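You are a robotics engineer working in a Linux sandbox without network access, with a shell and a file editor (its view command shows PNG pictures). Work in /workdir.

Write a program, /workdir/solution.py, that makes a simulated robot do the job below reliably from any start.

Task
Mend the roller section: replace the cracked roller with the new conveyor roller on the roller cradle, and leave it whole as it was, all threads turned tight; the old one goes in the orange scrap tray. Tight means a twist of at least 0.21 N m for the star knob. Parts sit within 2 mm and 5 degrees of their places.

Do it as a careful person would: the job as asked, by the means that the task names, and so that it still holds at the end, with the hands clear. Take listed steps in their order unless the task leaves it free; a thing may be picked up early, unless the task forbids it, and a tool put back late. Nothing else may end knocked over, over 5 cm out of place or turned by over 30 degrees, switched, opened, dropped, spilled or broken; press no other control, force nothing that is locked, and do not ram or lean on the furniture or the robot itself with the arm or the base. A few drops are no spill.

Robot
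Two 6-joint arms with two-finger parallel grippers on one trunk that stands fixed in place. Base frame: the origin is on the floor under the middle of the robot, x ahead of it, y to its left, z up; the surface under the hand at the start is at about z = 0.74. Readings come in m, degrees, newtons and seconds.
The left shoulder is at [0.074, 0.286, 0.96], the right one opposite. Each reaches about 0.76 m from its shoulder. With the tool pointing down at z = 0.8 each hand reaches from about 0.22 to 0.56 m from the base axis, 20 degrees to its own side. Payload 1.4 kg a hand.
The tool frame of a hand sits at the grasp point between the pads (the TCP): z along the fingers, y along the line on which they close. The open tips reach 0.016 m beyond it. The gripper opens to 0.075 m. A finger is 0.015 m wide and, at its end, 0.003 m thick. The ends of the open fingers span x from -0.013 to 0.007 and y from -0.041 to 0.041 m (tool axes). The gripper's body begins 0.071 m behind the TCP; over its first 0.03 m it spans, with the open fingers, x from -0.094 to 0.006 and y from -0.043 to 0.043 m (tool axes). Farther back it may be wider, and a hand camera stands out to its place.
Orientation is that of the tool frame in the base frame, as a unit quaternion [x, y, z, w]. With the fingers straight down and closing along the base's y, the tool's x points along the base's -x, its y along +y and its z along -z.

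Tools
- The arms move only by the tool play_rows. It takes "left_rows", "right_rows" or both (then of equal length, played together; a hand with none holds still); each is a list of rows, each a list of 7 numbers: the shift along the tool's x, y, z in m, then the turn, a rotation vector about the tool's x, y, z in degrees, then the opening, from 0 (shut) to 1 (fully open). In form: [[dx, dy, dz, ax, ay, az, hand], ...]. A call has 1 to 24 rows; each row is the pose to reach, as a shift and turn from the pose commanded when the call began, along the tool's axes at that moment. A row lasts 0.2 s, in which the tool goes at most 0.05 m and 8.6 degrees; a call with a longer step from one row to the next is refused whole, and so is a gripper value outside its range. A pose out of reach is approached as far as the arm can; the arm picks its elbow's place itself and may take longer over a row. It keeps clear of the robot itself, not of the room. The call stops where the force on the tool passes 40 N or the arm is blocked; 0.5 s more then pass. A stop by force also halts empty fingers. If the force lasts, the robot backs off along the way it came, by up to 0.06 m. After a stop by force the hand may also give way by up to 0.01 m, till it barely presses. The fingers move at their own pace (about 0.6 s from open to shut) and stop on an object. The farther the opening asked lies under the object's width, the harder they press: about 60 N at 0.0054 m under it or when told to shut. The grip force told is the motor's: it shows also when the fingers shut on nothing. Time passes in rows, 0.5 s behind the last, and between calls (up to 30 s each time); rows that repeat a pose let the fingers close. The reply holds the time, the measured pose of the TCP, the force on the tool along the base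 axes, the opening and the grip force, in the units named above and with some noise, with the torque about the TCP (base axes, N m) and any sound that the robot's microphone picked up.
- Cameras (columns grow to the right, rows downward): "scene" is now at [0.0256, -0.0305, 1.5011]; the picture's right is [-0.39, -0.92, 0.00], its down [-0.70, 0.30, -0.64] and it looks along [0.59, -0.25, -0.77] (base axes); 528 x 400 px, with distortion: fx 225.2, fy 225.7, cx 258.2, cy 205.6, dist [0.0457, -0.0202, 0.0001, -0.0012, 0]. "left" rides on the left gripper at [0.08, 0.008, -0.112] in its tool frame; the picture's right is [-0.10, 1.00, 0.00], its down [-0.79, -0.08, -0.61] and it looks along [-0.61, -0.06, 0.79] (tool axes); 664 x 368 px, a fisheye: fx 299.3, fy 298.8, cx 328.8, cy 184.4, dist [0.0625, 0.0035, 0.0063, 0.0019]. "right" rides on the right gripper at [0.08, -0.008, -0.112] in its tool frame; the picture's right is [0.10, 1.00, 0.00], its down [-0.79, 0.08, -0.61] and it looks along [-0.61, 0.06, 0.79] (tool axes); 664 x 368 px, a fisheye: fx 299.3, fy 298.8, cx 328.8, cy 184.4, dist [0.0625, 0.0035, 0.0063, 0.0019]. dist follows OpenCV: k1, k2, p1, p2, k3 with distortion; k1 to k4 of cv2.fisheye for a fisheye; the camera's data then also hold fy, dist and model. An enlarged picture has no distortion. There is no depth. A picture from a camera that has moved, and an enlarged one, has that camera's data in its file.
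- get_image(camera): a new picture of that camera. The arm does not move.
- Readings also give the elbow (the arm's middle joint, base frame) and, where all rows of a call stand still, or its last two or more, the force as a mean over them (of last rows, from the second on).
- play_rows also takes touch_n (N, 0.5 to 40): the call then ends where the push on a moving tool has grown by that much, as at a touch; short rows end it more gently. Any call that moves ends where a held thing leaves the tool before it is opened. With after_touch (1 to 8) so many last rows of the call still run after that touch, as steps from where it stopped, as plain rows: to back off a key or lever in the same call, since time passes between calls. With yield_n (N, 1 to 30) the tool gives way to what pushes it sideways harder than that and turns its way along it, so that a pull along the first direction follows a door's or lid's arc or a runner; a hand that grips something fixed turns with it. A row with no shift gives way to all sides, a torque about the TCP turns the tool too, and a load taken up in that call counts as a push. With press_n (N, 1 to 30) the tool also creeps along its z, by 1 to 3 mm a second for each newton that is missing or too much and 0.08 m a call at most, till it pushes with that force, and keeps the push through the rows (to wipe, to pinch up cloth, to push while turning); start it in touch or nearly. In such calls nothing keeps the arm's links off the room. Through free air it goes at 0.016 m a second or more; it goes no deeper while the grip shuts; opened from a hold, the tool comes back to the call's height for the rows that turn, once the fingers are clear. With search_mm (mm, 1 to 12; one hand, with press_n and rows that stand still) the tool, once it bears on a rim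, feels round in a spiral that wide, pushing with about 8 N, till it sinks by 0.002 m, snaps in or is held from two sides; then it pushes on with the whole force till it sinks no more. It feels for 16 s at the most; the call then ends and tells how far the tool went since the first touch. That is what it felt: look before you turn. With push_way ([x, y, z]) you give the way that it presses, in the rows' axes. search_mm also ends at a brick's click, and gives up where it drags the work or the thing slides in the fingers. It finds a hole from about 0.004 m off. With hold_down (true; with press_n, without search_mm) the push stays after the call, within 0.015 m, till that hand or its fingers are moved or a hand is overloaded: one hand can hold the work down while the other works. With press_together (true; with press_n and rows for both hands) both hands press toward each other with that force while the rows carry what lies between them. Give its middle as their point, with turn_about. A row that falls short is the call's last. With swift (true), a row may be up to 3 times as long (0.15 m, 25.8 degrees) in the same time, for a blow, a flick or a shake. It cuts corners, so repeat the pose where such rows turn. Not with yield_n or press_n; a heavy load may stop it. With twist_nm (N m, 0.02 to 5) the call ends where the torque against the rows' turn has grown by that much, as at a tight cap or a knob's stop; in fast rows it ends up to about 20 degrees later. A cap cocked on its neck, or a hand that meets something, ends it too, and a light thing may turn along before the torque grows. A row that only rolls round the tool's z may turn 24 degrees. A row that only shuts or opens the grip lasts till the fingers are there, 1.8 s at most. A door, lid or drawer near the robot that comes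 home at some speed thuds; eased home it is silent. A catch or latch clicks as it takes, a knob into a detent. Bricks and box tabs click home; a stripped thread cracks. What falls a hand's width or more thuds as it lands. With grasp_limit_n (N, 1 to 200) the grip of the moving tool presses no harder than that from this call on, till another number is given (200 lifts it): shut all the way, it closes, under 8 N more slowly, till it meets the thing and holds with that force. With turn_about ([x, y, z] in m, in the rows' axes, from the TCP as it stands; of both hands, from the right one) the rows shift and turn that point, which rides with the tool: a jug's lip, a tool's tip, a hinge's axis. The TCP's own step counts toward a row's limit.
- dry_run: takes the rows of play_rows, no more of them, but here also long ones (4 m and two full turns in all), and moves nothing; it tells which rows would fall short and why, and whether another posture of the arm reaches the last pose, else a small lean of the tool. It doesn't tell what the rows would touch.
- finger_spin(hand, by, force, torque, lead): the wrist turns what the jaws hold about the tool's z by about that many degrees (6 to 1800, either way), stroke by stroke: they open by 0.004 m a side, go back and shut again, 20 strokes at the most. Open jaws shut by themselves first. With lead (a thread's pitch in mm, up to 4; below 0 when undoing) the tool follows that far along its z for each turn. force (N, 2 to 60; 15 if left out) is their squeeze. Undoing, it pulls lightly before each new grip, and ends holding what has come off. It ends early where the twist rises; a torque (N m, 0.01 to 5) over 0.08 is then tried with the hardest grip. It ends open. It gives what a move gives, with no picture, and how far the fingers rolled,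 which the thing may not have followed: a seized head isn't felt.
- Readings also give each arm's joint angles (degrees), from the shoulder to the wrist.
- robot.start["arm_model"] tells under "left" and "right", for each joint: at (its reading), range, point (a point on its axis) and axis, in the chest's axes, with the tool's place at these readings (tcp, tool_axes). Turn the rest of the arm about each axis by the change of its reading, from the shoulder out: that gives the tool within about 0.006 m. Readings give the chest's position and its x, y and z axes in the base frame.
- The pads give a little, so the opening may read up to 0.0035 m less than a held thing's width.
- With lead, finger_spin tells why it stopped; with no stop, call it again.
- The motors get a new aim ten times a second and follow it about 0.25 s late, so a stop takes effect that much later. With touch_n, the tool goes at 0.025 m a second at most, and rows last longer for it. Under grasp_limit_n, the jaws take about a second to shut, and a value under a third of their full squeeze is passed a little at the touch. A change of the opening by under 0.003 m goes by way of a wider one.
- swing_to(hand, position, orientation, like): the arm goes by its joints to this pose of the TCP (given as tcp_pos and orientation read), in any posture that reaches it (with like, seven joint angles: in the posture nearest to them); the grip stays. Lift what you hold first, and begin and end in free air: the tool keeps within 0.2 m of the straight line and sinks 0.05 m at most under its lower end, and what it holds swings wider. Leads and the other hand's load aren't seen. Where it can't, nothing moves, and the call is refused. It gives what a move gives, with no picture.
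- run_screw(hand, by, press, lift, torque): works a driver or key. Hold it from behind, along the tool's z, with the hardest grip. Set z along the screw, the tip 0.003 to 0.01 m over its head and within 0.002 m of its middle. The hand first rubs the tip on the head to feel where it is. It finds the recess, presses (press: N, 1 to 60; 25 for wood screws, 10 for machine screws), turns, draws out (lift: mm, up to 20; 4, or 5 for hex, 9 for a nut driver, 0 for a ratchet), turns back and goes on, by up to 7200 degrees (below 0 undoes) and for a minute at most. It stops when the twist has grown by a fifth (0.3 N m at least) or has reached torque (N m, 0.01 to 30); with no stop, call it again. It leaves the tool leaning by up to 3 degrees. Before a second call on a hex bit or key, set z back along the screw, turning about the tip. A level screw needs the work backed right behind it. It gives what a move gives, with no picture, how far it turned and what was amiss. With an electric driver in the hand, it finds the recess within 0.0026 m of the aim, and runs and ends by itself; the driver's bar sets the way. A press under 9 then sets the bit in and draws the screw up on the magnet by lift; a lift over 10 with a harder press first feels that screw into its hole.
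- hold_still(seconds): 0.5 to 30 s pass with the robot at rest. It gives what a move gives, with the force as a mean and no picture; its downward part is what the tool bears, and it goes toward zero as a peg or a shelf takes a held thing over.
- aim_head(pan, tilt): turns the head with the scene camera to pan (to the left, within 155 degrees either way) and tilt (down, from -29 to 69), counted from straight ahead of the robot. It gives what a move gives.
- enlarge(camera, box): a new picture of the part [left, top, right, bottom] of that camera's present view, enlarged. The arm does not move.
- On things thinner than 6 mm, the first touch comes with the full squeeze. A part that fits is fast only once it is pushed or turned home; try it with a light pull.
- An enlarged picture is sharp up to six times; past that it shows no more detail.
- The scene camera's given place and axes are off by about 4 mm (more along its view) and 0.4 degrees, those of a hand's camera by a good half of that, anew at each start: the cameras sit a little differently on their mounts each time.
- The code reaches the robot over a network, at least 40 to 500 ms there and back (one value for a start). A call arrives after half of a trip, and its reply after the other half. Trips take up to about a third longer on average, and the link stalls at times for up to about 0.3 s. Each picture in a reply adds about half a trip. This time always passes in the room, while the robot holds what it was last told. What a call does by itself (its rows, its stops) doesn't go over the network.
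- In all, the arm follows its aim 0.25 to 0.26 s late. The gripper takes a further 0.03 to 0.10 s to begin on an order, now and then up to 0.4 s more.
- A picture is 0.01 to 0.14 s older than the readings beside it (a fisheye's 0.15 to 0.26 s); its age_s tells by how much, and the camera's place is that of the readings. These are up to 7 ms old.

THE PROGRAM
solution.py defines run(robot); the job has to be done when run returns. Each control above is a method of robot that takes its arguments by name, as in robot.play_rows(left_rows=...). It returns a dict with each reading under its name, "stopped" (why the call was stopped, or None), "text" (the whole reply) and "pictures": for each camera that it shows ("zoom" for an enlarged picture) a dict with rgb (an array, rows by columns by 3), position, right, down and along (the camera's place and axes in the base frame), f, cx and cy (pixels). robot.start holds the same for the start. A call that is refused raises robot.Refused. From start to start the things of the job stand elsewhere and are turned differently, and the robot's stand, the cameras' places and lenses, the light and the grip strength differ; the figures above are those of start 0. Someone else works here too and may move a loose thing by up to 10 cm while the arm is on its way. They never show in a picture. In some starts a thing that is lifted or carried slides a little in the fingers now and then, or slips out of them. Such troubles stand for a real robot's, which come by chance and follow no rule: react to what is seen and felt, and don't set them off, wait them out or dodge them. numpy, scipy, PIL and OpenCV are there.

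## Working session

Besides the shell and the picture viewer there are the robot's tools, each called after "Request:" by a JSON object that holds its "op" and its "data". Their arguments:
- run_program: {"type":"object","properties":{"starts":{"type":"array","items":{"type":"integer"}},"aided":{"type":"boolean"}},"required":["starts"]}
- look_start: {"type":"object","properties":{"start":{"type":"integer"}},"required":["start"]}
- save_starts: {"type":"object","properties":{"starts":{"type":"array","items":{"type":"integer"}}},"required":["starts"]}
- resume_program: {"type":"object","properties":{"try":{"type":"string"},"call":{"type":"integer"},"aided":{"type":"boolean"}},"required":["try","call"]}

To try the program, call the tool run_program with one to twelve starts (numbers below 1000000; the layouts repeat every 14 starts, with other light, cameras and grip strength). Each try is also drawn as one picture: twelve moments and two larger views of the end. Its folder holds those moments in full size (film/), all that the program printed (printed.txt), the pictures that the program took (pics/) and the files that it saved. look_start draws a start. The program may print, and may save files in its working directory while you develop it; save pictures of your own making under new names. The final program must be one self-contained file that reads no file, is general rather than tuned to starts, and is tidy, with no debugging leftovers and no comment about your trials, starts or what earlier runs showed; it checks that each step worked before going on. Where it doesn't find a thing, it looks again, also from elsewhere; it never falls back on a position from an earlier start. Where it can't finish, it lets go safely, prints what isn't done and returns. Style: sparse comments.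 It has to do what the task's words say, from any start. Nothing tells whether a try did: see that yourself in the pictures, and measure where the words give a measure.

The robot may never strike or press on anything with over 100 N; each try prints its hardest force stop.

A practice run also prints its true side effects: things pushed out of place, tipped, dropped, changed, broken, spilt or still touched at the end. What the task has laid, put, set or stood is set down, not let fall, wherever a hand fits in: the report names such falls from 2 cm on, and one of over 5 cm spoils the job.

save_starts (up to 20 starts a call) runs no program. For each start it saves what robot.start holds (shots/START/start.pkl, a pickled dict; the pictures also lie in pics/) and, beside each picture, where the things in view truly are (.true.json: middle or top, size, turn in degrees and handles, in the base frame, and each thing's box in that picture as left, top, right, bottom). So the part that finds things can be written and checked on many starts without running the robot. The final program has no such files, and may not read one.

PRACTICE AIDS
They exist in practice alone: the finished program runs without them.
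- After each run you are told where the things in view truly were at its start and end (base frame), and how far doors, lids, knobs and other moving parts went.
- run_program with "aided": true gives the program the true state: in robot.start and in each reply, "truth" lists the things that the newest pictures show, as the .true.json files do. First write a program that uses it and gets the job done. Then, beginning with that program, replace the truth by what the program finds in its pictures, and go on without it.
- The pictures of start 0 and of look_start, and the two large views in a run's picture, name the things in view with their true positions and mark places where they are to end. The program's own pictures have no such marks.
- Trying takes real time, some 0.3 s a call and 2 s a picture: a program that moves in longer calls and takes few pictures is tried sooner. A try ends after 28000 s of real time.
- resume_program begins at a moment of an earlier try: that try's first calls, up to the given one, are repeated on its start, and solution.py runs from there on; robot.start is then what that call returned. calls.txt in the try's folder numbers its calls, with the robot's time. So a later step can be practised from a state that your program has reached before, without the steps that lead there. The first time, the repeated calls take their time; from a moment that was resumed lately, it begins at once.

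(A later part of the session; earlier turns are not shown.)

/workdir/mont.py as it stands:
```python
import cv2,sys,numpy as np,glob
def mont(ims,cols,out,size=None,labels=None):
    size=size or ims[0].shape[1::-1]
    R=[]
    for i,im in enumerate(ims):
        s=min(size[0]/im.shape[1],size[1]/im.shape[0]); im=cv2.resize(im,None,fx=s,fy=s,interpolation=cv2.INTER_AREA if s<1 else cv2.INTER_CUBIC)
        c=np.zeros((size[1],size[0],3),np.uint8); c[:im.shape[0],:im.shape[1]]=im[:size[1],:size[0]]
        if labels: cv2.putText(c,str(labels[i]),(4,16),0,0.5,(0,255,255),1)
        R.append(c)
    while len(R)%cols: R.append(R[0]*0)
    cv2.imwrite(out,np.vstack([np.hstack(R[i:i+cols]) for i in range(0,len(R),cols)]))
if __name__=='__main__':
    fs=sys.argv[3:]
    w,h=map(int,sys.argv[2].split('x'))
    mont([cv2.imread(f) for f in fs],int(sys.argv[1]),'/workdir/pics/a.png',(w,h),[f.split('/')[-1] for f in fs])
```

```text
[22] 30.4 grip l at [-191.2  190.5  100.7] err  F [-0.7, 0.3, 0.6] M [0.03, -0.02, -0.01] open 0.0752 0.0 
[24] 32.0 grip l at [-190.7  188.3  100.7] err  F [2.1, -1.8, -0.1] M [0.01, 0.02, 0.03] open 0.0305 0.1 
[26] 33.4 grip l at [-191.6  190.5   98.2] err  F [-0.5, -0.6, 0.0] M [-0.02, 0.02, 0.02] open 0.0748 0.1 
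[27] 35.1 travel l at [-29.3 309.8  97.7] err [ 0.7 -0.2 -2.3 -0.1  0.5  0.3] F [0.8, 0.4, -0.7] M [-0.01, 0.01, 0.01] open 0.0748 0.1

start 4: the program ran to its end; ended at 36 s after 28 calls; force stops 0; side effects: none; picture: runs/013_start4/film.png
truly, at the start (base frame, m): conveyor roller middle [0.515, -0.073, 0.785], turned -90.0 degrees; conveyor roller middle [0.515, -0.124, 0.785], turned -90.0 degrees; conveyor roller middle [0.515, -0.175, 0.785], turned -90.0 degrees; conveyor roller middle [0.64, -0.361, 0.752], turned -179.0 degrees; conveyor roller middle [0.515, -0.276, 0.785], turned -90.0 degrees; conveyor roller middle [0.515, -0.327, 0.785], turned -90.0 degrees; guide rail middle [0.455, -0.2, 0.8], turned -90.0 degrees; guide rail middle [0.575, -0.2, 0.8], turned -90.0 degrees; star knob middle [0.455, -0.2, 0.82], turned -90.0 degrees; star knob middle [0.575, -0.2, 0.82], turned -90.0 degrees; cracked roller middle [0.515, -0.225, 0.785], turned -90.0 degrees; orange scrap tray top [0.515, 0.11, 0.744], turned -90.0 degrees; bearing box middle [0.24, -0.04, 0.757], turned -95.0 degrees; photo eye box middle [0.28, -0.46, 0.755], turned -98.0 degrees; scrap tray middle [0.515, 0.11, 0.757], turned -90.0 degrees; roller cradle middle [0.515, -0.5, 0.749], turned -90.0 degrees
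truly, at the end (base frame, m): conveyor roller middle [0.515, -0.073, 0.785], turned -90.0 degrees; conveyor roller middle [0.515, -0.124, 0.785], turned -90.0 degrees; conveyor roller middle [0.515, -0.175, 0.785], turned -90.0 degrees; conveyor roller middle [0.64, -0.361, 0.752], turned -179.0 degrees; conveyor roller middle [0.515, -0.276, 0.785], turned -90.0 degrees; conveyor roller middle [0.515, -0.327, 0.785], turned -90.0 degrees; guide rail middle [0.455, -0.2, 0.8], turned -90.0 degrees; guide rail middle [0.575, -0.2, 0.8], turned -90.0 degrees; star knob middle [0.455, -0.2, 0.82], turned -90.0 degrees; star knob middle [0.575, -0.2, 0.82], turned -90.0 degrees; cracked roller middle [0.515, -0.225, 0.785], turned -90.0 degrees; orange scrap tray top [0.515, 0.11, 0.744], turned -90.0 degrees; scrap tray middle [0.515, 0.11, 0.757], turned -90.0 degrees; photo eye box middle [0.28, -0.46, 0.755], turned -98.0 degrees; bearing box middle [0.24, -0.04, 0.757], turned -95.0 degrees; roller cradle middle [0.515, -0.5, 0.749], turned -90.0 degrees
[1] 4.1 travel l at [120.9 597.5 979.4] err [ 0.9 -2.5 -0.6  0.2  0.1 -0.1] F [0.3, 0.3, 0.2] M [0.01, 0.02, -0.01] open 0.0749 0.0 
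[2] 7.0 travel r at [ 119.3 -601.2  982.5] err [-0.7 -1.2  2.5  0.1  0.1 -0. ] F [-0.3, 0.3, -0.1] M [0.0, -0.03, -0.02] open 0.075 0.1 
dict_keys([])
[ 0.515 -0.2    0.79 ]
[[0.64, -0.361, 0.752]]
[7] 11.9 travel r at [-118.8  -50.2  119.5] err [ 1.2 -0.2 -0.5  0.1 -0.2  0.1] F [0.6, 0.8, -0.4] M [-0.03, 0.0, -0.02] open 0.075 0.0 
[9] 13.1 grip r at [-119.   -50.2  119.4] err  F [0.5, 0.2, 0.4] M [0.0, 0.0, 0.01] open 0.075 0.0 
[11] 14.7 grip r at [-119.5  -50.2  118.4] err  F [-1.0, -0.2, 0.2] M [0.01, -0.01, -0.02] open 0.0308 0.1 
[13] 16.0 grip r at [-119.5  -50.2  118.5] err  F [0.7, 0.2, -0.6] M [0.05, 0.0, 0.01] open 0.0747 0.1 
[14] 18.5 travel r at [-60.7  -0.1  81.4] err [-0.7 -0.1  1.4 -0.1  0.1 -0.3] F [-0.3, 0.0, -0.1] M [-0.04, -0.02, 0.02] open 0.0747 0.0 
[17] 22.1 travel r at [  56.  -150.6   78.2] err [-0.2  1.3 -1.7 -0.1  0.3  0.3] F [2.7, -0.3, -0.7] M [0.0, 0.07, 0.01] open 0.0747 0.0 
[19] 24.8 travel r at [-264.3 -250.7  188.4] err [ 0.7 -0.7 -1.6 -0.2  0.2  0.4] F [1.1, -0.1, 1.1] M [-0.03, 0.01, 0.02] open 0.0747 0.0 
[20] 30.0 travel l at [-190.3  189.1  102.7] err [-0.3 -0.9  2.7 -0.2 -0.1 -0. ] F [-0.1, -0.2, -0.2] M [0.03, -0.01, 0.02] open 0.0749 0.0 
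[22] 31.2 grip l at [-190.3  189.1  102.7] err  F [-0.4, 0.6, 0.4] M [0.0, -0.03, 0.02] open 0.0749 0.1 
[24] 32.6 grip l at [-190.2  189.5  101. ] err  F [-0.2, -0.4, -0.3] M [-0.01, 0.03, 0.0] open 0.0296 0.2 
[26] 34.0 grip l at [-190.4  189.5  100.9] err  F [0.2, -0.7, -0.2] M [-0.04, 0.01, 0.01] open 0.075 0.2 
[27] 35.8 travel l at [-32.1 311.2  96.6] err [-2.1  1.2 -3.4  0.   0.4 -0.1] F [-0.7, -0.4, -1.1] M [0.0, -0.01, -0.02] open 0.075 0.1

start 5: the program ran to its end; ended at 33 s after 28 calls; force stops 0; side effects: none; picture: runs/013_start5/film.png
truly, at the start (base frame, m): conveyor roller middle [0.515, 0.027, 0.785], turned -90.0 degrees; conveyor roller middle [0.515, -0.024, 0.785], turned -90.0 degrees; conveyor roller middle [0.515, -0.075, 0.785], turned -90.0 degrees; conveyor roller middle [0.328, -0.141, 0.752], turned 19.0 degrees; conveyor roller middle [0.515, -0.176, 0.785], turned -90.0 degrees; conveyor roller middle [0.515, -0.227, 0.785], turned -90.0 degrees; guide rail middle [0.455, -0.1, 0.8], turned -90.0 degrees; guide rail middle [0.575, -0.1, 0.8], turned -90.0 degrees; star knob middle [0.455, -0.1, 0.82], turned -90.0 degrees; star knob middle [0.575, -0.1, 0.82], turned -90.0 degrees; cracked roller middle [0.515, -0.125, 0.785], turned -90.0 degrees; orange scrap tray top [0.515, 0.21, 0.744], turned -90.0 degrees; bearing box middle [0.24, 0.06, 0.757], turned -95.0 degrees; photo eye box middle [0.28, -0.36, 0.755], turned -98.0 degrees; scrap tray middle [0.515, 0.21, 0.757], turned -90.0 degrees; roller cradle middle [0.515, -0.4, 0.749], turned -90.0 degrees
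truly, at the end (base frame, m): conveyor roller middle [0.515, 0.027, 0.785], turned -90.0 degrees; conveyor roller middle [0.515, -0.024, 0.785], turned -90.0 degrees; conveyor roller middle [0.515, -0.075, 0.785], turned -90.0 degrees; conveyor roller middle [0.328, -0.141, 0.752], turned 19.0 degrees; conveyor roller middle [0.515, -0.176, 0.785], turned -90.0 degrees; conveyor roller middle [0.515, -0.227, 0.785], turned -90.0 degrees; guide rail middle [0.455, -0.1, 0.8], turned -90.0 degrees; guide rail middle [0.575, -0.1, 0.8], turned -90.0 degrees; star knob middle [0.455, -0.1, 0.82], turned -90.0 degrees; star knob middle [0.575, -0.1, 0.82], turned -90.0 degrees; cracked roller middle [0.515, -0.125, 0.785], turned -90.0 degrees; orange scrap tray top [0.515, 0.21, 0.744], turned -90.0 degrees; scrap tray middle [0.515, 0.21, 0.757], turned -90.0 degrees; photo eye box middle [0.28, -0.36, 0.755], turned -98.0 degrees; bearing box middle [0.24, 0.06, 0.757], turned -95.0 degrees; roller cradle middle [0.515, -0.4, 0.749], turned -90.0 degrees
[1] 3.9 travel l at [119.1 600.1 980. ] err [-0.9  0.1  0.  -0.   0.3  0.2] F [-0.2, -0.8, -0.3] M [0.02, 0.0, 0.0] open 0.0748 0.0 
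[2] 7.4 travel r at [ 118.6 -598.4  979.7] err [-1.4  1.6 -0.3 -0.2 -0.   0.1] F [0.3, -0.3, -0.1] M [0.01, -0.03, 0.02] open 0.0753 0.1 
dict_keys([])
[ 0.515 -0.1    0.79 ]
[[0.328, -0.141, 0.752]]
[7] 12.9 travel r at [-122.6  -48.4  122.7] err [-2.6  1.6  2.7  0.3 -0.3  0. ] F [0.0, -1.1, 0.5] M [0.0, 0.0, 0.03] open 0.0753 0.0 
[9] 14.1 grip r at [-122.6  -48.5  122.7] err  F [0.0, -0.9, 0.5] M [-0.01, 0.02, -0.02] open 0.0753 0.1 
[11] 15.6 grip r at [-122.1  -48.5  121.3] err  F [0.6, 0.5, 0.3] M [-0.01, -0.01, 0.0] open 0.0301 0.1 
[13] 16.7 grip r at [-122.5  -48.5  121.1] err  F [0.7, 0.3, 0.0] M [0.0, 0.02, -0.02] open 0.0743 0.1 
[14] 19.1 travel r at [-58.6  -1.5  81.8] err [ 1.4 -1.5  1.8  0.1 -0.1 -0.5] F [-0.9, -1.2, -0.2] M [0.0, 0.0, -0.03] open 0.0743 0.0 
[17] 21.0 travel r at [-185.9  -42.4   98.7] err [ 1.1 -1.4 -3.3 -0.3  0.4  0.2] F [0.3, 0.6, 0.5] M [0.02, 0.03, -0.01] open 0.0743 0.0 
[19] 23.7 travel r at [-261.3 -354.5  189. ] err [ 3.7 -4.5 -1.  -0.1  0.1  0.1] F [-0.4, 0.0, 0.0] M [0.04, 0.01, 0.02] open 0.0743 0.0 
[20] 27.8 travel l at [-192.   188.9  101.4] err [-2.  -1.1  1.4 -0.2 -0.1 -0. ] F [-0.3, 0.9, -0.1] M [-0.04, 0.04, 0.01] open 0.0748 0.2 
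[22] 28.9 grip l at [-192.   188.8  101.4] err  F [0.0, -0.5, -0.5] M [0.02, 0.0, -0.01] open 0.0748 0.1 
[24] 30.2 grip l at [-192.1  188.9  100.1] err  F [0.0, 0.2, 0.2] M [0.03, 0.02, 0.01] open 0.0304 0.0 
[26] 31.5 grip l at [-192.4  188.6  100.1] err  F [-0.5, 0.3, -0.2] M [0.01, 0.01, 0.0] open 0.0749 0.0 
[27] 33.3 travel l at [-31.5 310.5  99.8] err [-1.5  0.5 -0.2  0.1  0.2  0.2] F [-0.6, 0.6, -0.5] M [0.01, -0.01, -0.03] open 0.0749 0.1

start 6: the program ran to its end; ended at 41 s after 28 calls; force stops 0; side effects: none; picture: runs/013_start6/film.png
truly, at the start (base frame, m): conveyor roller middle [0.515, -0.023, 0.785], turned -90.0 degrees; conveyor roller middle [0.515, -0.074, 0.785], turned -90.0 degrees; conveyor roller middle [0.515, -0.125, 0.785], turned -90.0 degrees; conveyor roller middle [0.611, -0.451, 0.752], turned 170.0 degrees; conveyor roller middle [0.515, -0.226, 0.785], turned -90.0 degrees; conveyor roller middle [0.515, -0.277, 0.785], turned -90.0 degrees; guide rail middle [0.455, -0.15, 0.8], turned -90.0 degrees; guide rail middle [0.575, -0.15, 0.8], turned -90.0 degrees; star knob middle [0.455, -0.15, 0.82], turned -90.0 degrees; star knob middle [0.575, -0.15, 0.82], turned -90.0 degrees; cracked roller middle [0.515, -0.175, 0.785], turned -90.0 degrees; orange scrap tray top [0.515, 0.16, 0.744], turned -90.0 degrees; bearing box middle [0.24, 0.01, 0.757], turned -95.0 degrees; photo eye box middle [0.28, -0.41, 0.755], turned -98.0 degrees; scrap tray middle [0.515, 0.16, 0.757], turned -90.0 degrees; roller cradle middle [0.515, -0.45, 0.749], turned -90.0 degrees
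truly, at the end (base frame, m): conveyor roller middle [0.515, -0.023, 0.785], turned -90.0 degrees; conveyor roller middle [0.515, -0.074, 0.785], turned -90.0 degrees; conveyor roller middle [0.515, -0.125, 0.785], turned -90.0 degrees; conveyor roller middle [0.611, -0.451, 0.752], turned 170.0 degrees; conveyor roller middle [0.515, -0.226, 0.785], turned -90.0 degrees; conveyor roller middle [0.515, -0.277, 0.785], turned -90.0 degrees; guide rail middle [0.455, -0.15, 0.8], turned -90.0 degrees; guide rail middle [0.575, -0.15, 0.8], turned -90.0 degrees; star knob middle [0.455, -0.15, 0.82], turned -90.0 degrees; star knob middle [0.575, -0.15, 0.82], turned -90.0 degrees; cracked roller middle [0.515, -0.175, 0.785], turned -90.0 degrees; orange scrap tray top [0.515, 0.16, 0.744], turned -90.0 degrees; scrap tray middle [0.515, 0.16, 0.757], turned -90.0 degrees; photo eye box middle [0.28, -0.41, 0.755], turned -98.0 degrees; bearing box middle [0.24, 0.01, 0.757], turned -95.0 degrees; roller cradle middle [0.515, -0.45, 0.749], turned -90.0 degrees
[1] 4.6 travel l at [119.  599.6 979.7] err [-1.  -0.4 -0.3 -0.3  0.   0.3] F [0.0, 1.3, 0.8] M [-0.01, 0.0, -0.01] open 0.0749 0.1 
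[2] 7.9 travel r at [ 119.7 -600.1  980.8] err [-0.3 -0.1  0.8 -0.3  0.  -0.2] F [-0.1, -0.4, 1.6] M [0.01, 0.03, 0.0] open 0.075 0.1 
dict_keys([])
[ 0.515 -0.15   0.79 ]
[[0.611, -0.451, 0.752]]
[7] 14.1 travel r at [-120.   -50.4  120.1] err [-0.  -0.4  0.1  0.2 -0.2  0.1] F [2.0, 0.6, 1.1] M [-0.01, 0.03, 0.03] open 0.075 0.0 
[9] 15.7 grip r at [-120.3  -50.4  120. ] err  F [-0.3, 0.5, 0.1] M [-0.01, 0.02, 0.01] open 0.075 0.0 
[11] 17.5 grip r at [-120.9  -50.7  119.3] err  F [-0.5, 0.1, -0.8] M [0.04, -0.02, -0.01] open 0.0303 0.0 
[13] 19.1 grip r at [-120.7  -51.1  119.4] err  F [-0.6, 0.0, 0.1] M [0.0, -0.02, -0.01] open 0.0749 0.0 
[14] 21.7 travel r at [-60.2  -0.8  82.2] err [-0.2 -0.8  2.2  0.1 -0.5 -0.4] F [-0.9, -0.8, -0.5] M [-0.01, -0.01, -0.01] open 0.0749 0.0 
[17] 25.7 travel r at [  33.1 -280.2   81.3] err [-0.6  1.7 -1.5  0.1  0.4  0.2] F [-1.6, 0.9, 0.3] M [0.04, -0.03, 0.01] open 0.0749 0.1 
[19] 28.7 travel r at [-264.1 -300.3  190.1] err [ 0.9 -0.3  0.1 -0.   0.3  0.2] F [-0.4, 0.5, -0.4] M [-0.04, 0.0, 0.0] open 0.0749 0.0 
[20] 33.4 travel l at [-191.9  187.2  100.6] err [-1.9 -2.8  0.6 -0.1 -0.1 -0.1] F [-1.4, -0.9, -0.5] M [-0.01, -0.02, -0.01] open 0.0749 0.0 
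[22] 35.0 grip l at [-191.9  187.3  100.6] err  F [-0.3, 0.1, 0.0] M [0.0, 0.0, 0.02] open 0.0749 0.0 
[24] 36.8 grip l at [-191.5  187.4  100.5] err  F [-0.5, 1.0, 0.9] M [-0.03, -0.02, 0.0] open 0.0298 0.1 
[26] 38.4 grip l at [-190.4  187.   100.1] err  F [0.5, -0.7, 0.3] M [0.0, 0.02, 0.01] open 0.075 0.1 
[27] 40.4 travel l at [-31.1 310.1  97. ] err [-1.1  0.1 -3.   0.   0.5 -0.1] F [-1.6, 0.9, -0.7] M [-0.05, -0.01, 0.0] open 0.075 0.1

start 7: the program ran to its end; ended at 41 s after 28 calls; force stops 0; side effects: none; picture: runs/013_start7/film.png
truly, at the start (base frame, m): conveyor roller middle [0.515, 0.027, 0.785], turned -90.0 degrees; conveyor roller middle [0.515, -0.024, 0.785], turned -90.0 degrees; conveyor roller middle [0.515, -0.075, 0.785], turned -90.0 degrees; conveyor roller middle [0.671, -0.376, 0.752], turned 66.0 degrees; conveyor roller middle [0.515, -0.176, 0.785], turned -90.0 degrees; conveyor roller middle [0.515, -0.227, 0.785], turned -90.0 degrees; guide rail middle [0.455, -0.1, 0.8], turned -90.0 degrees; guide rail middle [0.575, -0.1, 0.8], turned -90.0 degrees; star knob middle [0.455, -0.1, 0.82], turned -90.0 degrees; star knob middle [0.575, -0.1, 0.82], turned -90.0 degrees; cracked roller middle [0.515, -0.125, 0.785], turned -90.0 degrees; orange scrap tray top [0.515, 0.21, 0.744], turned -90.0 degrees; bearing box middle [0.24, 0.06, 0.757], turned -95.0 degrees; photo eye box middle [0.28, -0.36, 0.755], turned -98.0 degrees; scrap tray middle [0.515, 0.21, 0.757], turned -90.0 degrees; roller cradle middle [0.515, -0.4, 0.749], turned -90.0 degrees
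truly, at the end (base frame, m): conveyor roller middle [0.515, 0.027, 0.785], turned -90.0 degrees; conveyor roller middle [0.515, -0.024, 0.785], turned -90.0 degrees; conveyor roller middle [0.515, -0.075, 0.785], turned -90.0 degrees; conveyor roller middle [0.671, -0.376, 0.752], turned 66.0 degrees; conveyor roller middle [0.515, -0.176, 0.785], turned -90.0 degrees; conveyor roller middle [0.515, -0.227, 0.785], turned -90.0 degrees; guide rail middle [0.455, -0.1, 0.8], turned -90.0 degrees; guide rail middle [0.575, -0.1, 0.8], turned -90.0 degrees; star knob middle [0.455, -0.1, 0.82], turned -90.0 degrees; star knob middle [0.575, -0.1, 0.82], turned -90.0 degrees; cracked roller middle [0.515, -0.125, 0.785], turned -90.0 degrees; orange scrap tray top [0.515, 0.21, 0.744], turned -90.0 degrees; scrap tray middle [0.515, 0.21, 0.757], turned -90.0 degrees; photo eye box middle [0.28, -0.36, 0.755], turned -98.0 degrees; bearing box middle [0.24, 0.06, 0.757], turned -95.0 degrees; roller cradle middle [0.515, -0.4, 0.749], turned -90.0 degrees
[1] 3.8 travel l at [118.3 598.9 980.8] err [-1.7 -1.1  0.8  0.1  0.1  0.3] F [-0.5, -0.7, -0.2] M [-0.02, 0.02, 0.05] open 0.0749 0.0 
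[2] 7.3 travel r at [ 121.1 -599.4  978.8] err [ 1.1  0.6 -1.2  0.1  0.1 -0.1] F [-0.3, 0.5, -0.1] M [0.0, 0.03, 0.02] open 0.075 0.0 
dict_keys([])
[ 0.515 -0.1    0.79 ]
[[0.671, -0.376, 0.752]]
[7] 14.0 travel r at [-120.8  -49.9  121.3] err [-0.8  0.1  1.3  0.2 -0.2 -0.2] F [-0.4, -0.8, -0.6] M [0.02, 0.01, 0.03] open 0.075 0.1 
[9] 15.6 grip r at [-120.8  -49.9  121.3] err  F [-0.3, 0.4, -0.2] M [0.01, -0.02, 0.0] open 0.075 0.0 
[11] 17.6 grip r at [-120.4  -50.3  120.6] err  F [0.1, -0.2, -0.8] M [-0.05, -0.03, 0.03] open 0.0302 0.0 
[13] 19.4 grip r at [-120.1  -50.5  120.2] err  F [0.2, 0.3, 0.8] M [-0.02, -0.03, 0.03] open 0.0747 0.0 
[14] 21.9 travel r at [-59.6  -0.3  80. ] err [ 0.4 -0.3 -0.  -0.1 -0.1 -0.2] F [-0.2, -0.3, 0.0] M [-0.01, -0.05, 0.01] open 0.0747 0.1 
[17] 25.8 travel r at [  75.4 -264.1   68.1] err [-1.2 -0.1 -3.1 -0.1  0.6  0.2] F [0.0, 0.0, 0.8] M [0.02, 0.07, 0.0] open 0.0747 0.0 
[19] 29.0 travel r at [-264.9 -349.5  191.3] err [ 0.1  0.5  1.3 -0.1  0.3  0. ] F [0.7, -0.4, 0.4] M [0.0, 0.03, -0.03] open 0.0747 0.2 
[20] 33.3 travel l at [-192.3  189.1  103.1] err [-2.3 -0.9  3.1 -0.2 -0.1 -0.2] F [1.2, 0.0, -0.2] M [0.0, 0.0, 0.01] open 0.0749 0.0 
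[22] 34.9 grip l at [-192.5  189.2  102.9] err  F [0.2, 0.5, 0.6] M [-0.02, 0.0, 0.0] open 0.0749 0.0 
[24] 36.8 grip l at [-192.4  189.4  103. ] err  F [0.0, 0.5, -0.2] M [-0.03, 0.01, 0.04] open 0.0305 0.0 
[26] 38.4 grip l at [-191.9  189.   102.5] err  F [-0.1, -0.1, 0.4] M [0.0, -0.02, 0.02] open 0.0749 0.0 
[27] 40.4 travel l at [-30.9 310.7 100.3] err [-0.9  0.7  0.3 -0.  -0.   0.1] F [-0.9, 0.5, 0.8] M [-0.02, -0.02, 0.0] open 0.0749 0.1

start 8: the program ran to its end; ended at 39 s after 28 calls; force stops 0; side effects: none; picture: runs/013_start8/film.png
truly, at the start (base frame, m): conveyor roller middle [0.515, -0.023, 0.785], turned -90.0 degrees; conveyor roller middle [0.515, -0.074, 0.785], turned -90.0 degrees; conveyor roller middle [0.515, -0.125, 0.785], turned -90.0 degrees; conveyor roller middle [0.35, -0.205, 0.752], turned -157.0 degrees; conveyor roller middle [0.515, -0.226, 0.785], turned -90.0 degrees; conveyor roller middle [0.515, -0.277, 0.785], turned -90.0 degrees; guide rail middle [0.455, -0.15, 0.8], turned -90.0 degrees; guide rail middle [0.575, -0.15, 0.8], turned -90.0 degrees; star knob middle [0.455, -0.15, 0.82], turned -90.0 degrees; star knob middle [0.575, -0.15, 0.82], turned -90.0 degrees; cracked roller middle [0.515, -0.175, 0.785], turned -90.0 degrees; orange scrap tray top [0.515, 0.16, 0.744], turned -90.0 degrees; bearing box middle [0.24, 0.01, 0.757], turned -95.0 degrees; photo eye box middle [0.28, -0.41, 0.755], turned -98.0 degrees; scrap tray middle [0.515, 0.16, 0.757], turned -90.0 degrees; roller cradle middle [0.515, -0.45, 0.749], turned -90.0 degrees
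truly, at the end (base frame, m): conveyor roller middle [0.515, -0.023, 0.785], turned -90.0 degrees; conveyor roller middle [0.515, -0.074, 0.785], turned -90.0 degrees; conveyor roller middle [0.515, -0.125, 0.785], turned -90.0 degrees; conveyor roller middle [0.35, -0.205, 0.752], turned -157.0 degrees; conveyor roller middle [0.515, -0.226, 0.785], turned -90.0 degrees; conveyor roller middle [0.515, -0.277, 0.785], turned -90.0 degrees; guide rail middle [0.455, -0.15, 0.8], turned -90.0 degrees; guide rail middle [0.575, -0.15, 0.8], turned -90.0 degrees; star knob middle [0.455, -0.15, 0.82], turned -90.0 degrees; star knob middle [0.575, -0.15, 0.82], turned -90.0 degrees; cracked roller middle [0.515, -0.175, 0.785], turned -90.0 degrees; orange scrap tray top [0.515, 0.16, 0.744], turned -90.0 degrees; scrap tray middle [0.515, 0.16, 0.757], turned -90.0 degrees; photo eye box middle [0.28, -0.41, 0.755], turned -98.0 degrees; bearing box middle [0.24, 0.01, 0.757], turned -95.0 degrees; roller cradle middle [0.515, -0.45, 0.749], turned -90.0 degrees
[1] 4.4 travel l at [120.8 601.  979.5] err [ 0.8  1.  -0.5 -0.2  0.   0.1] F [-0.5, 0.3, 0.1] M [-0.02, 0.03, 0.0] open 0.0748 0.2 
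[2] 7.4 travel r at [ 119.6 -599.3  982. ] err [-0.4  0.7  2.  -0.   0.2  0.4] F [-0.5, 1.0, -0.2] M [-0.01, -0.06, 0.01] open 0.0751 0.1 
dict_keys([])
[ 0.515 -0.15   0.79 ]
[[0.35, -0.205, 0.752]]
[7] 13.4 travel r at [-119.9  -48.4  119.9] err [ 0.1  1.6 -0.1  0.2 -0.  -0.1] F [1.0, 0.1, 0.5] M [0.01, 0.03, -0.02] open 0.0751 0.0 
[9] 14.9 grip r at [-120.1  -48.6  119.8] err  F [0.5, 0.7, 0.1] M [-0.03, 0.02, -0.04] open 0.0751 0.1 
[11] 16.8 grip r at [-120.5  -48.7  120.5] err  F [-1.0, -0.2, 0.9] M [-0.01, -0.03, 0.01] open 0.0301 0.0 
[13] 18.5 grip r at [-119.9  -48.8  120.4] err  F [0.5, 0.5, -0.4] M [0.04, 0.03, 0.0] open 0.075 0.1 
[14] 21.1 travel r at [-59.6  -2.4  79.9] err [ 0.4 -2.4 -0.1  0.1 -0.4 -0.3] F [0.6, -0.4, 0.3] M [0.0, 0.02, -0.02] open 0.075 0.1 
[17] 24.1 travel r at [-165.6  -54.6  100.5] err [-0.6  0.4 -1.5 -0.2  0.4  0.4] F [-0.5, -1.1, -0.1] M [0.01, -0.01, 0.0] open 0.075 0.1 
[19] 27.0 travel r at [-264.7 -300.7  188.9] err [ 0.3 -0.7 -1.1 -0.5 -0.3  0.2] F [0.1, -1.1, 0.2] M [0.01, 0.01, 0.03] open 0.075 0.1 
[20] 31.6 travel l at [-189.7  189.4  104. ] err [ 0.3 -0.6  4.  -0.2 -0.1 -0.1] F [1.3, 0.2, 0.1] M [-0.01, -0.01, -0.02] open 0.0748 0.1 
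[22] 33.1 grip l at [-189.8  189.5  104. ] err  F [0.2, 0.7, 0.4] M [0.01, 0.02, -0.01] open 0.0748 0.0 
[24] 35.0 grip l at [-190.   189.2  103.5] err  F [-0.3, -0.5, 0.3] M [0.01, 0.03, -0.02] open 0.0302 0.0 
[26] 36.8 grip l at [-190.   189.2  103.5] err  F [0.2, -0.6, -1.1] M [0.03, 0.02, -0.01] open 0.0747 0.1 
[27] 38.7 travel l at [-31.  311.5  98.8] err [-1.   1.5 -1.2  0.1  0.2  0.1] F [1.0, -0.3, -0.7] M [0.02, 0.02, 0.01] open 0.0747 0.1

start 9: the program ran to its end; ended at 35 s after 28 calls; force stops 0; side effects: none; picture: runs/013_start9/film.png
truly, at the start (base frame, m): conveyor roller middle [0.515, 0.027, 0.785], turned -90.0 degrees; conveyor roller middle [0.515, -0.024, 0.785], turned -90.0 degrees; conveyor roller middle [0.515, -0.075, 0.785], turned -90.0 degrees; conveyor roller middle [0.4, -0.311, 0.752], turned 59.0 degrees; conveyor roller middle [0.515, -0.176, 0.785], turned -90.0 degrees; conveyor roller middle [0.515, -0.227, 0.785], turned -90.0 degrees; guide rail middle [0.455, -0.1, 0.8], turned -90.0 degrees; guide rail middle [0.575, -0.1, 0.8], turned -90.0 degrees; star knob middle [0.455, -0.1, 0.82], turned -90.0 degrees; star knob middle [0.575, -0.1, 0.82], turned -90.0 degrees; cracked roller middle [0.515, -0.125, 0.785], turned -90.0 degrees; orange scrap tray top [0.515, 0.21, 0.744], turned -90.0 degrees; bearing box middle [0.24, 0.06, 0.757], turned -95.0 degrees; photo eye box middle [0.28, -0.36, 0.755], turned -98.0 degrees; scrap tray middle [0.515, 0.21, 0.757], turned -90.0 degrees; roller cradle middle [0.515, -0.4, 0.749], turned -90.0 degrees
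truly, at the end (base frame, m): conveyor roller middle [0.515, 0.027, 0.785], turned -90.0 degrees; conveyor roller middle [0.515, -0.024, 0.785], turned -90.0 degrees; conveyor roller middle [0.515, -0.075, 0.785], turned -90.0 degrees; conveyor roller middle [0.4, -0.311, 0.752], turned 59.0 degrees; conveyor roller middle [0.515, -0.176, 0.785], turned -90.0 degrees; conveyor roller middle [0.515, -0.227, 0.785], turned -90.0 degrees; guide rail middle [0.455, -0.1, 0.8], turned -90.0 degrees; guide rail middle [0.575, -0.1, 0.8], turned -90.0 degrees; star knob middle [0.455, -0.1, 0.82], turned -90.0 degrees; star knob middle [0.575, -0.1, 0.82], turned -90.0 degrees; cracked roller middle [0.515, -0.125, 0.785], turned -90.0 degrees; orange scrap tray top [0.515, 0.21, 0.744], turned -90.0 degrees; scrap tray middle [0.515, 0.21, 0.757], turned -90.0 degrees; photo eye box middle [0.28, -0.36, 0.755], turned -98.0 degrees; bearing box middle [0.24, 0.06, 0.757], turned -95.0 degrees; roller cradle middle [0.515, -0.4, 0.749], turned -90.0 degrees
[1] 3.9 travel l at [119.6 599.9 981. ] err [-0.4 -0.1  1.  -0.1  0.1  0.1] F [0.5, -0.9, -0.5] M [0.02, 0.05, 0.02] open 0.075 0.0 
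[2] 7.7 travel r at [ 119.  -601.2  982.1] err [-1.  -1.2  2.1 -0.5 -0.1 -0. ] F [0.4, -1.6, 0.7] M [0.01, 0.02, 0.03] open 0.0752 0.1 
dict_keys([])
[ 0.515 -0.1    0.79 ]
[[0.4, -0.311, 0.752]]
[7] 13.5 travel r at [-119.5  -48.   121.5] err [0.5 2.  1.5 0.3 0.  0.1] F [-0.9, -0.5, -0.5] M [-0.01, -0.03, 0.02] open 0.0752 0.1 
[9] 14.6 grip r at [-119.5  -48.1  121.7] err  F [-0.9, 0.5, -1.0] M [0.04, 0.0, 0.04] open 0.0752 0.1 
[11] 16.1 grip r at [-119.6  -48.2  121.7] err  F [-1.2, -0.8, -0.2] M [0.01, -0.02, -0.02] open 0.0304 0.0 
[13] 17.3 grip r at [-119.1  -47.7  121.3] err  F [-0.6, -1.0, -0.5] M [-0.03, -0.02, 0.0] open 0.0748 0.0 
[14] 19.7 travel r at [-58.8  -1.3  81.4] err [ 1.2 -1.3  1.4  0.1 -0.1 -0.3] F [-0.7, 0.1, -1.8] M [0.01, 0.0, -0.04] open 0.0748 0.1 
[17] 22.9 travel r at [-115.  -211.8  101.4] err [-0.  -0.8 -0.6  0.   0.3  0.3] F [2.5, 0.5, 0.3] M [-0.01, 0.02, -0.02] open 0.0748 0.2 
[19] 25.0 travel r at [-264.8 -349.5  188. ] err [ 0.2  0.5 -2.  -0.2  0.1  0.4] F [0.9, -1.0, -0.7] M [0.0, 0.02, 0.04] open 0.0748 0.1 
[20] 29.1 travel l at [-190.7  190.2   99.9] err [-0.7  0.2 -0.1  0.   0.  -0.2] F [-0.2, 0.1, -0.8] M [-0.02, 0.01, -0.01] open 0.075 0.0 
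[22] 30.2 grip l at [-190.7  190.1   99.9] err  F [0.2, -0.2, 0.0] M [0.0, 0.01, -0.02] open 0.075 0.1 
[24] 31.6 grip l at [-190.2  189.8   99.8] err  F [-0.2, 0.1, -0.4] M [0.0, 0.01, -0.02] open 0.0304 0.1 
[26] 32.8 grip l at [-191.1  190.2   98.8] err  F [-0.6, 0.3, 0.6] M [-0.01, 0.04, -0.01] open 0.0751 0.0 
[27] 34.6 travel l at [-31.2 310.5 101.7] err [-1.2  0.5  1.7  0.1  0.1  0.4] F [-1.3, -1.4, 0.0] M [0.01, 0.02, -0.01] open 0.0751 0.1

start 10: the program ran to its end; ended at 34 s after 28 calls; force stops 0; side effects: none; picture: runs/013_start10/film.png
truly, at the start (base frame, m): conveyor roller middle [0.515, -0.023, 0.785], turned -90.0 degrees; conveyor roller middle [0.515, -0.074, 0.785], turned -90.0 degrees; conveyor roller middle [0.515, -0.125, 0.785], turned -90.0 degrees; conveyor roller middle [0.503, -0.568, 0.752], turned -56.0 degrees; conveyor roller middle [0.515, -0.226, 0.785], turned -90.0 degrees; conveyor roller middle [0.515, -0.277, 0.785], turned -90.0 degrees; guide rail middle [0.455, -0.15, 0.8], turned -90.0 degrees; guide rail middle [0.575, -0.15, 0.8], turned -90.0 degrees; star knob middle [0.455, -0.15, 0.82], turned -90.0 degrees; star knob middle [0.575, -0.15, 0.82], turned -90.0 degrees; cracked roller middle [0.515, -0.175, 0.785], turned -90.0 degrees; orange scrap tray top [0.515, 0.16, 0.744], turned -90.0 degrees; bearing box middle [0.24, 0.01, 0.757], turned -95.0 degrees; photo eye box middle [0.28, -0.41, 0.755], turned -98.0 degrees; scrap tray middle [0.515, 0.16, 0.757], turned -90.0 degrees; roller cradle middle [0.531, -0.48, 0.749], turned -54.0 degrees
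truly, at the end (base frame, m): conveyor roller middle [0.515, -0.023, 0.785], turned -90.0 degrees; conveyor roller middle [0.515, -0.074, 0.785], turned -90.0 degrees; conveyor roller middle [0.515, -0.125, 0.785], turned -90.0 degrees; conveyor roller middle [0.503, -0.568, 0.752], turned -56.0 degrees; conveyor roller middle [0.515, -0.226, 0.785], turned -90.0 degrees; conveyor roller middle [0.515, -0.277, 0.785], turned -90.0 degrees; guide rail middle [0.455, -0.15, 0.8], turned -90.0 degrees; guide rail middle [0.575, -0.15, 0.8], turned -90.0 degrees; star knob middle [0.455, -0.15, 0.82], turned -90.0 degrees; star knob middle [0.575, -0.15, 0.82], turned -90.0 degrees; cracked roller middle [0.515, -0.175, 0.785], turned -90.0 degrees; orange scrap tray top [0.515, 0.16, 0.744], turned -90.0 degrees; scrap tray middle [0.515, 0.16, 0.757], turned -90.0 degrees; photo eye box middle [0.28, -0.41, 0.755], turned -98.0 degrees; bearing box middle [0.24, 0.01, 0.757], turned -95.0 degrees; roller cradle middle [0.531, -0.48, 0.749], turned -54.0 degrees
[1] 4.1 travel l at [117.7 598.3 980.5] err [-2.3 -1.7  0.5  0.3  0.   0. ] F [0.3, -0.8, -0.2] M [0.01, -0.02, 0.01] open 0.075 0.2 
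[2] 7.2 travel r at [ 119.2 -599.1  979.4] err [-0.8  0.9 -0.6 -0.2  0.1 -0.2] F [0.2, 0.3, -1.3] M [0.03, -0.01, -0.02] open 0.075 0.1 
dict_keys([])
[ 0.515 -0.15   0.79 ]
[[0.503, -0.568, 0.752]]
[7] 12.1 travel r at [-119.9  -51.9  119.5] err [ 0.1 -1.9 -0.5  0.1 -0.   0.3] F [-1.3, 0.2, -0.4] M [0.03, -0.02, 0.02] open 0.075 0.0 
[9] 13.3 grip r at [-119.9  -51.9  119.5] err  F [0.3, -0.3, 0.4] M [-0.01, -0.01, 0.0] open 0.075 0.1 
[11] 14.6 grip r at [-120.3  -52.   119.4] err  F [0.2, -0.5, -0.1] M [-0.01, 0.02, 0.02] open 0.0301 0.1 
[13] 15.7 grip r at [-119.9  -51.9  119.3] err  F [0.9, 0.1, 0.1] M [-0.02, -0.04, 0.01] open 0.0749 0.0 
[14] 18.2 travel r at [-59.9  -0.4  82. ] err [ 0.1 -0.4  2.   0.1 -0.1 -0.2] F [-2.1, -1.1, -0.1] M [0.01, -0.01, 0.0] open 0.0749 0.2 
[17] 21.7 travel r at [ -48.8 -394.6   93.8] err [-2.8  1.1 -1.1  0.2  0.5 -0.2] F [0.0, -0.3, -0.2] M [-0.02, -0.01, -0.05] open 0.0749 0.0 
[19] 23.8 travel r at [-266.3 -299.9  190.6] err [-1.3  0.1  0.6  0.1  0.2  0. ] F [-0.5, 0.5, 0.3] M [0.01, 0.0, -0.02] open 0.0749 0.1 
[20] 28.4 travel l at [-189.9  190.9  102.8] err [ 0.1  0.9  2.8 -0.4 -0.1 -0.2] F [-0.7, 0.2, -0.4] M [0.0, 0.01, -0.01] open 0.075 0.0 
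[22] 29.5 grip l at [-189.9  190.9  102.8] err  F [-0.4, -0.2, -0.4] M [0.02, -0.01, 0.0] open 0.075 0.0 
[24] 31.0 grip l at [-189.4  191.2  101.8] err  F [-0.2, -0.2, 0.0] M [0.0, 0.0, 0.0] open 0.0304 0.0 
[26] 32.2 grip l at [-189.1  191.3  101.8] err  F [-0.1, 0.5, 0.5] M [-0.01, 0.0, 0.01] open 0.075 0.0 
[27] 34.0 travel l at [-29.8 310.1  98.3] err [ 0.2  0.1 -1.7 -0.2  0.5  0.2] F [-0.2, -0.7, -0.8] M [0.02, 0.0, 0.02] open 0.075 0.1

start 12: the program ran to its end; ended at 44 s after 28 calls; force stops 0; side effects: none; picture: runs/013_start12/film.png
truly, at the start (base frame, m): conveyor roller middle [0.515, -0.073, 0.785], turned -90.0 degrees; conveyor roller middle [0.515, -0.124, 0.785], turned -90.0 degrees; conveyor roller middle [0.515, -0.175, 0.785], turned -90.0 degrees; conveyor roller middle [0.39, -0.559, 0.752], turned 135.0 degrees; conveyor roller middle [0.515, -0.276, 0.785], turned -90.0 degrees; conveyor roller middle [0.515, -0.327, 0.785], turned -90.0 degrees; guide rail middle [0.455, -0.2, 0.8], turned -90.0 degrees; guide rail middle [0.575, -0.2, 0.8], turned -90.0 degrees; star knob middle [0.455, -0.2, 0.82], turned -90.0 degrees; star knob middle [0.575, -0.2, 0.82], turned -90.0 degrees; cracked roller middle [0.515, -0.225, 0.785], turned -90.0 degrees; orange scrap tray top [0.515, 0.11, 0.744], turned -90.0 degrees; bearing box middle [0.24, -0.04, 0.757], turned -95.0 degrees; photo eye box middle [0.28, -0.46, 0.755], turned -98.0 degrees; scrap tray middle [0.515, 0.11, 0.757], turned -90.0 degrees; roller cradle middle [0.515, -0.5, 0.749], turned -90.0 degrees
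truly, at the end (base frame, m): conveyor roller middle [0.515, -0.073, 0.785], turned -90.0 degrees; conveyor roller middle [0.515, -0.124, 0.785], turned -90.0 degrees; conveyor roller middle [0.515, -0.175, 0.785], turned -90.0 degrees; conveyor roller middle [0.39, -0.559, 0.752], turned 135.0 degrees; conveyor roller middle [0.515, -0.276, 0.785], turned -90.0 degrees; conveyor roller middle [0.515, -0.327, 0.785], turned -90.0 degrees; guide rail middle [0.455, -0.2, 0.8], turned -90.0 degrees; guide rail middle [0.575, -0.2, 0.8], turned -90.0 degrees; star knob middle [0.455, -0.2, 0.82], turned -90.0 degrees; star knob middle [0.575, -0.2, 0.82], turned -90.0 degrees; cracked roller middle [0.515, -0.225, 0.785], turned -90.0 degrees; orange scrap tray top [0.515, 0.11, 0.744], turned -90.0 degrees; scrap tray middle [0.515, 0.11, 0.757], turned -90.0 degrees; photo eye box middle [0.28, -0.46, 0.755], turned -98.0 degrees; bearing box middle [0.24, -0.04, 0.757], turned -95.0 degrees; roller cradle middle [0.515, -0.5, 0.749], turned -90.0 degrees
[1] 4.5 travel l at [118.1 600.2 980.2] err [-1.9  0.2  0.2 -0.3  0.2  0.1] F [-0.3, 1.4, 0.9] M [0.01, 0.01, 0.01] open 0.075 0.1 
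[2] 7.6 travel r at [ 119.2 -599.1  980.8] err [-0.8  0.9  0.8 -0.1  0.2  0.1] F [-0.2, -1.3, 1.0] M [0.0, -0.03, -0.01] open 0.075 0.1 
dict_keys([])
[ 0.515 -0.2    0.79 ]
[[0.39, -0.559, 0.752]]
[7] 14.0 travel r at [-120.   -51.8  121.8] err [ 0.  -1.8  1.8  0.2 -0.3  0.2] F [-2.1, -0.8, 0.0] M [0.0, 0.02, 0.01] open 0.075 0.2 
[9] 15.9 grip r at [-120.1  -52.6  122.1] err  F [-0.4, -0.9, 0.6] M [0.02, 0.0, 0.0] open 0.075 0.1 
[11] 18.1 grip r at [-120.5  -53.4  121.5] err  F [-1.1, 0.7, -0.5] M [-0.01, -0.02, -0.03] open 0.0295 0.1 
[13] 19.9 grip r at [-120.   -53.   121.2] err  F [0.1, -0.7, -0.1] M [0.0, 0.01, 0.05] open 0.0749 0.1 
[14] 22.6 travel r at [-60.3  -0.9  81.5] err [-0.3 -0.9  1.5  0.2 -0.3 -0.2] F [-0.6, -0.4, 0.1] M [0.02, 0.03, -0.03] open 0.0749 0.0 
[17] 27.5 travel r at [-123.7 -360.9  103.4] err [ 1.3 -1.9  1.4 -0.4 -0.1 -0. ] F [2.1, -2.3, 0.2] M [0.02, -0.02, 0.05] open 0.0749 0.0 
[19] 30.1 travel r at [-265.6 -248.8  190.2] err [-0.6  1.2  0.2 -0.   0.3  0. ] F [1.6, -1.6, 0.9] M [-0.04, -0.03, -0.01] open 0.0749 0.0 
[20] 35.6 travel l at [-190.2  189.9  102.1] err [-0.2 -0.1  2.1 -0.  -0.2 -0.2] F [-2.7, 2.7, 0.4] M [-0.06, 0.0, -0.01] open 0.075 0.0 
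[22] 37.4 grip l at [-189.2  190.   101.7] err  F [0.0, 0.3, 0.3] M [-0.02, 0.0, 0.0] open 0.075 0.0 
[24] 39.4 grip l at [-188.8  190.   101. ] err  F [0.2, -0.2, 0.9] M [-0.02, -0.01, 0.0] open 0.03 0.0 
[26] 41.4 grip l at [-189.2  190.   100. ] err  F [0.1, -0.6, 0.5] M [-0.01, 0.02, 0.0] open 0.0748 0.1 
[27] 43.5 travel l at [-33.1 310.5  98.2] err [-3.1  0.5 -1.8  0.2  0.3 -0.1] F [1.3, -0.4, -0.1] M [0.0, 0.0, -0.02] open 0.0748 0.1

start 13: the program ran to its end; ended at 35 s after 28 calls; force stops 0; side effects: none; picture: runs/013_start13/film.png
truly, at the start (base frame, m): conveyor roller middle [0.515, 0.027, 0.785], turned -90.0 degrees; conveyor roller middle [0.515, -0.024, 0.785], turned -90.0 degrees; conveyor roller middle [0.515, -0.075, 0.785], turned -90.0 degrees; conveyor roller middle [0.55, -0.308, 0.752], turned 110.0 degrees; conveyor roller middle [0.515, -0.176, 0.785], turned -90.0 degrees; conveyor roller middle [0.515, -0.227, 0.785], turned -90.0 degrees; guide rail middle [0.455, -0.1, 0.8], turned -90.0 degrees; guide rail middle [0.575, -0.1, 0.8], turned -90.0 degrees; star knob middle [0.455, -0.1, 0.82], turned -90.0 degrees; star knob middle [0.575, -0.1, 0.82], turned -90.0 degrees; cracked roller middle [0.515, -0.125, 0.785], turned -90.0 degrees; orange scrap tray top [0.515, 0.21, 0.744], turned -90.0 degrees; bearing box middle [0.24, 0.06, 0.757], turned -95.0 degrees; photo eye box middle [0.28, -0.36, 0.755], turned -98.0 degrees; roller cradle middle [0.515, -0.4, 0.749], turned -90.0 degrees; scrap tray middle [0.515, 0.21, 0.757], turned -90.0 degrees
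truly, at the end (base frame, m): conveyor roller middle [0.515, 0.027, 0.785], turned -90.0 degrees; conveyor roller middle [0.515, -0.024, 0.785], turned -90.0 degrees; conveyor roller middle [0.515, -0.075, 0.785], turned -90.0 degrees; conveyor roller middle [0.55, -0.308, 0.752], turned 110.0 degrees; conveyor roller middle [0.515, -0.176, 0.785], turned -90.0 degrees; conveyor roller middle [0.515, -0.227, 0.785], turned -90.0 degrees; guide rail middle [0.455, -0.1, 0.8], turned -90.0 degrees; guide rail middle [0.575, -0.1, 0.8], turned -90.0 degrees; star knob middle [0.455, -0.1, 0.82], turned -90.0 degrees; star knob middle [0.575, -0.1, 0.82], turned -90.0 degrees; cracked roller middle [0.515, -0.125, 0.785], turned -90.0 degrees; orange scrap tray top [0.515, 0.21, 0.744], turned -90.0 degrees; scrap tray middle [0.515, 0.21, 0.757], turned -90.0 degrees; photo eye box middle [0.28, -0.36, 0.755], turned -98.0 degrees; bearing box middle [0.24, 0.06, 0.757], turned -95.0 degrees; leaflet middle [0.724, -0.037, 0.873], turned -88.0 degrees
[1] 3.9 travel l at [121.6 598.7 980.8] err [ 1.6 -1.3  0.8  0.3  0.1 -0.1] F [-0.4, 0.1, 0.4] M [0.0, 0.0, 0.0] open 0.0754 0.2 
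[2] 7.2 travel r at [ 120.1 -600.1  981.1] err [ 0.1 -0.1  1.1 -0.3  0.  -0. ] F [0.0, 1.0, -0.2] M [-0.01, 0.0, -0.01] open 0.0753 0.1 
dict_keys([])
[ 0.515 -0.1    0.79 ]
[[0.55, -0.308, 0.752]]
[7] 12.8 travel r at [-120.4  -50.1  122. ] err [-0.4 -0.1  2.   0.2  0.1  0.1] F [0.1, 0.6, 0.0] M [0.01, 0.02, -0.04] open 0.0753 0.1 
[9] 14.0 grip r at [-120.4  -50.2  121.9] err  F [-0.1, -0.1, 0.6] M [-0.03, 0.0, 0.0] open 0.0753 0.1 
[11] 15.6 grip r at [-119.6  -50.3  121.7] err  F [0.8, 0.3, 0.8] M [-0.03, -0.02, 0.01] open 0.0301 0.0 
[13] 16.9 grip r at [-120.   -50.5  120.9] err  F [-0.6, 0.6, 0.2] M [0.0, 0.02, 0.04] open 0.0745 0.1 
[14] 19.4 travel r at [-60.9  -0.5  80.8] err [-0.9 -0.5  0.8 -0.  -0.2 -0.4] F [-0.5, -0.1, 0.1] M [0.01, 0.01, 0.0] open 0.0745 0.0 
[17] 22.1 travel r at [  13.7 -207.3   98.2] err [-0.8 -0.2 -2.  -0.1  0.2  0.1] F [0.9, 0.0, 0.5] M [-0.01, 0.03, 0.03] open 0.0745 0.0 
[19] 24.9 travel r at [-264.6 -350.2  189.9] err [ 0.4 -0.2 -0.1 -0.4  0.2  0. ] F [0.4, 0.3, 0.1] M [-0.02, -0.03, -0.01] open 0.0745 0.0 
[20] 29.0 travel l at [-190.5  190.2  102. ] err [-0.5  0.2  2.  -0.4 -0.1 -0.1] F [-0.4, 0.5, 0.4] M [0.04, -0.03, 0.0] open 0.0754 0.0 
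[22] 30.2 grip l at [-190.5  190.2  102. ] err  F [-0.8, 0.0, 0.5] M [-0.03, 0.02, -0.03] open 0.0754 0.1 
[24] 31.8 grip l at [-190.2  189.9  101.1] err  F [-0.3, 0.2, -1.1] M [-0.02, -0.04, -0.01] open 0.0304 0.1 
[26] 33.1 grip l at [-189.7  190.1  100.7] err  F [-0.3, 0.3, 0.6] M [0.01, 0.04, 0.01] open 0.0751 0.0 
[27] 35.0 travel l at [-30.1 310.3 100.5] err [-0.1  0.3  0.5  0.  -0.1 -0.1] F [0.9, 0.1, 1.3] M [-0.02, 0.07, -0.01] open 0.0751 0.0
```

```bash
cd /workdir && ls runs/013_start0/pics | grep png | tr '\n' ' '; python3 mont.py 3 528x400 $(for s in 0 4 5 7; do ls runs/013_start$s/pics/*.png | sed -n 4,6p; done)
```

```text
000_left.png 000_right.png 000_scene.png 005_scene.png 006_zoom.png 007_zoom.png 009_right.png 012_zoom.png 014_zoom.png 018_right.png 019_zoom.png 021_right.png 026_left.png 028_zoom.png 030_zoom.png 034_left.png 
```

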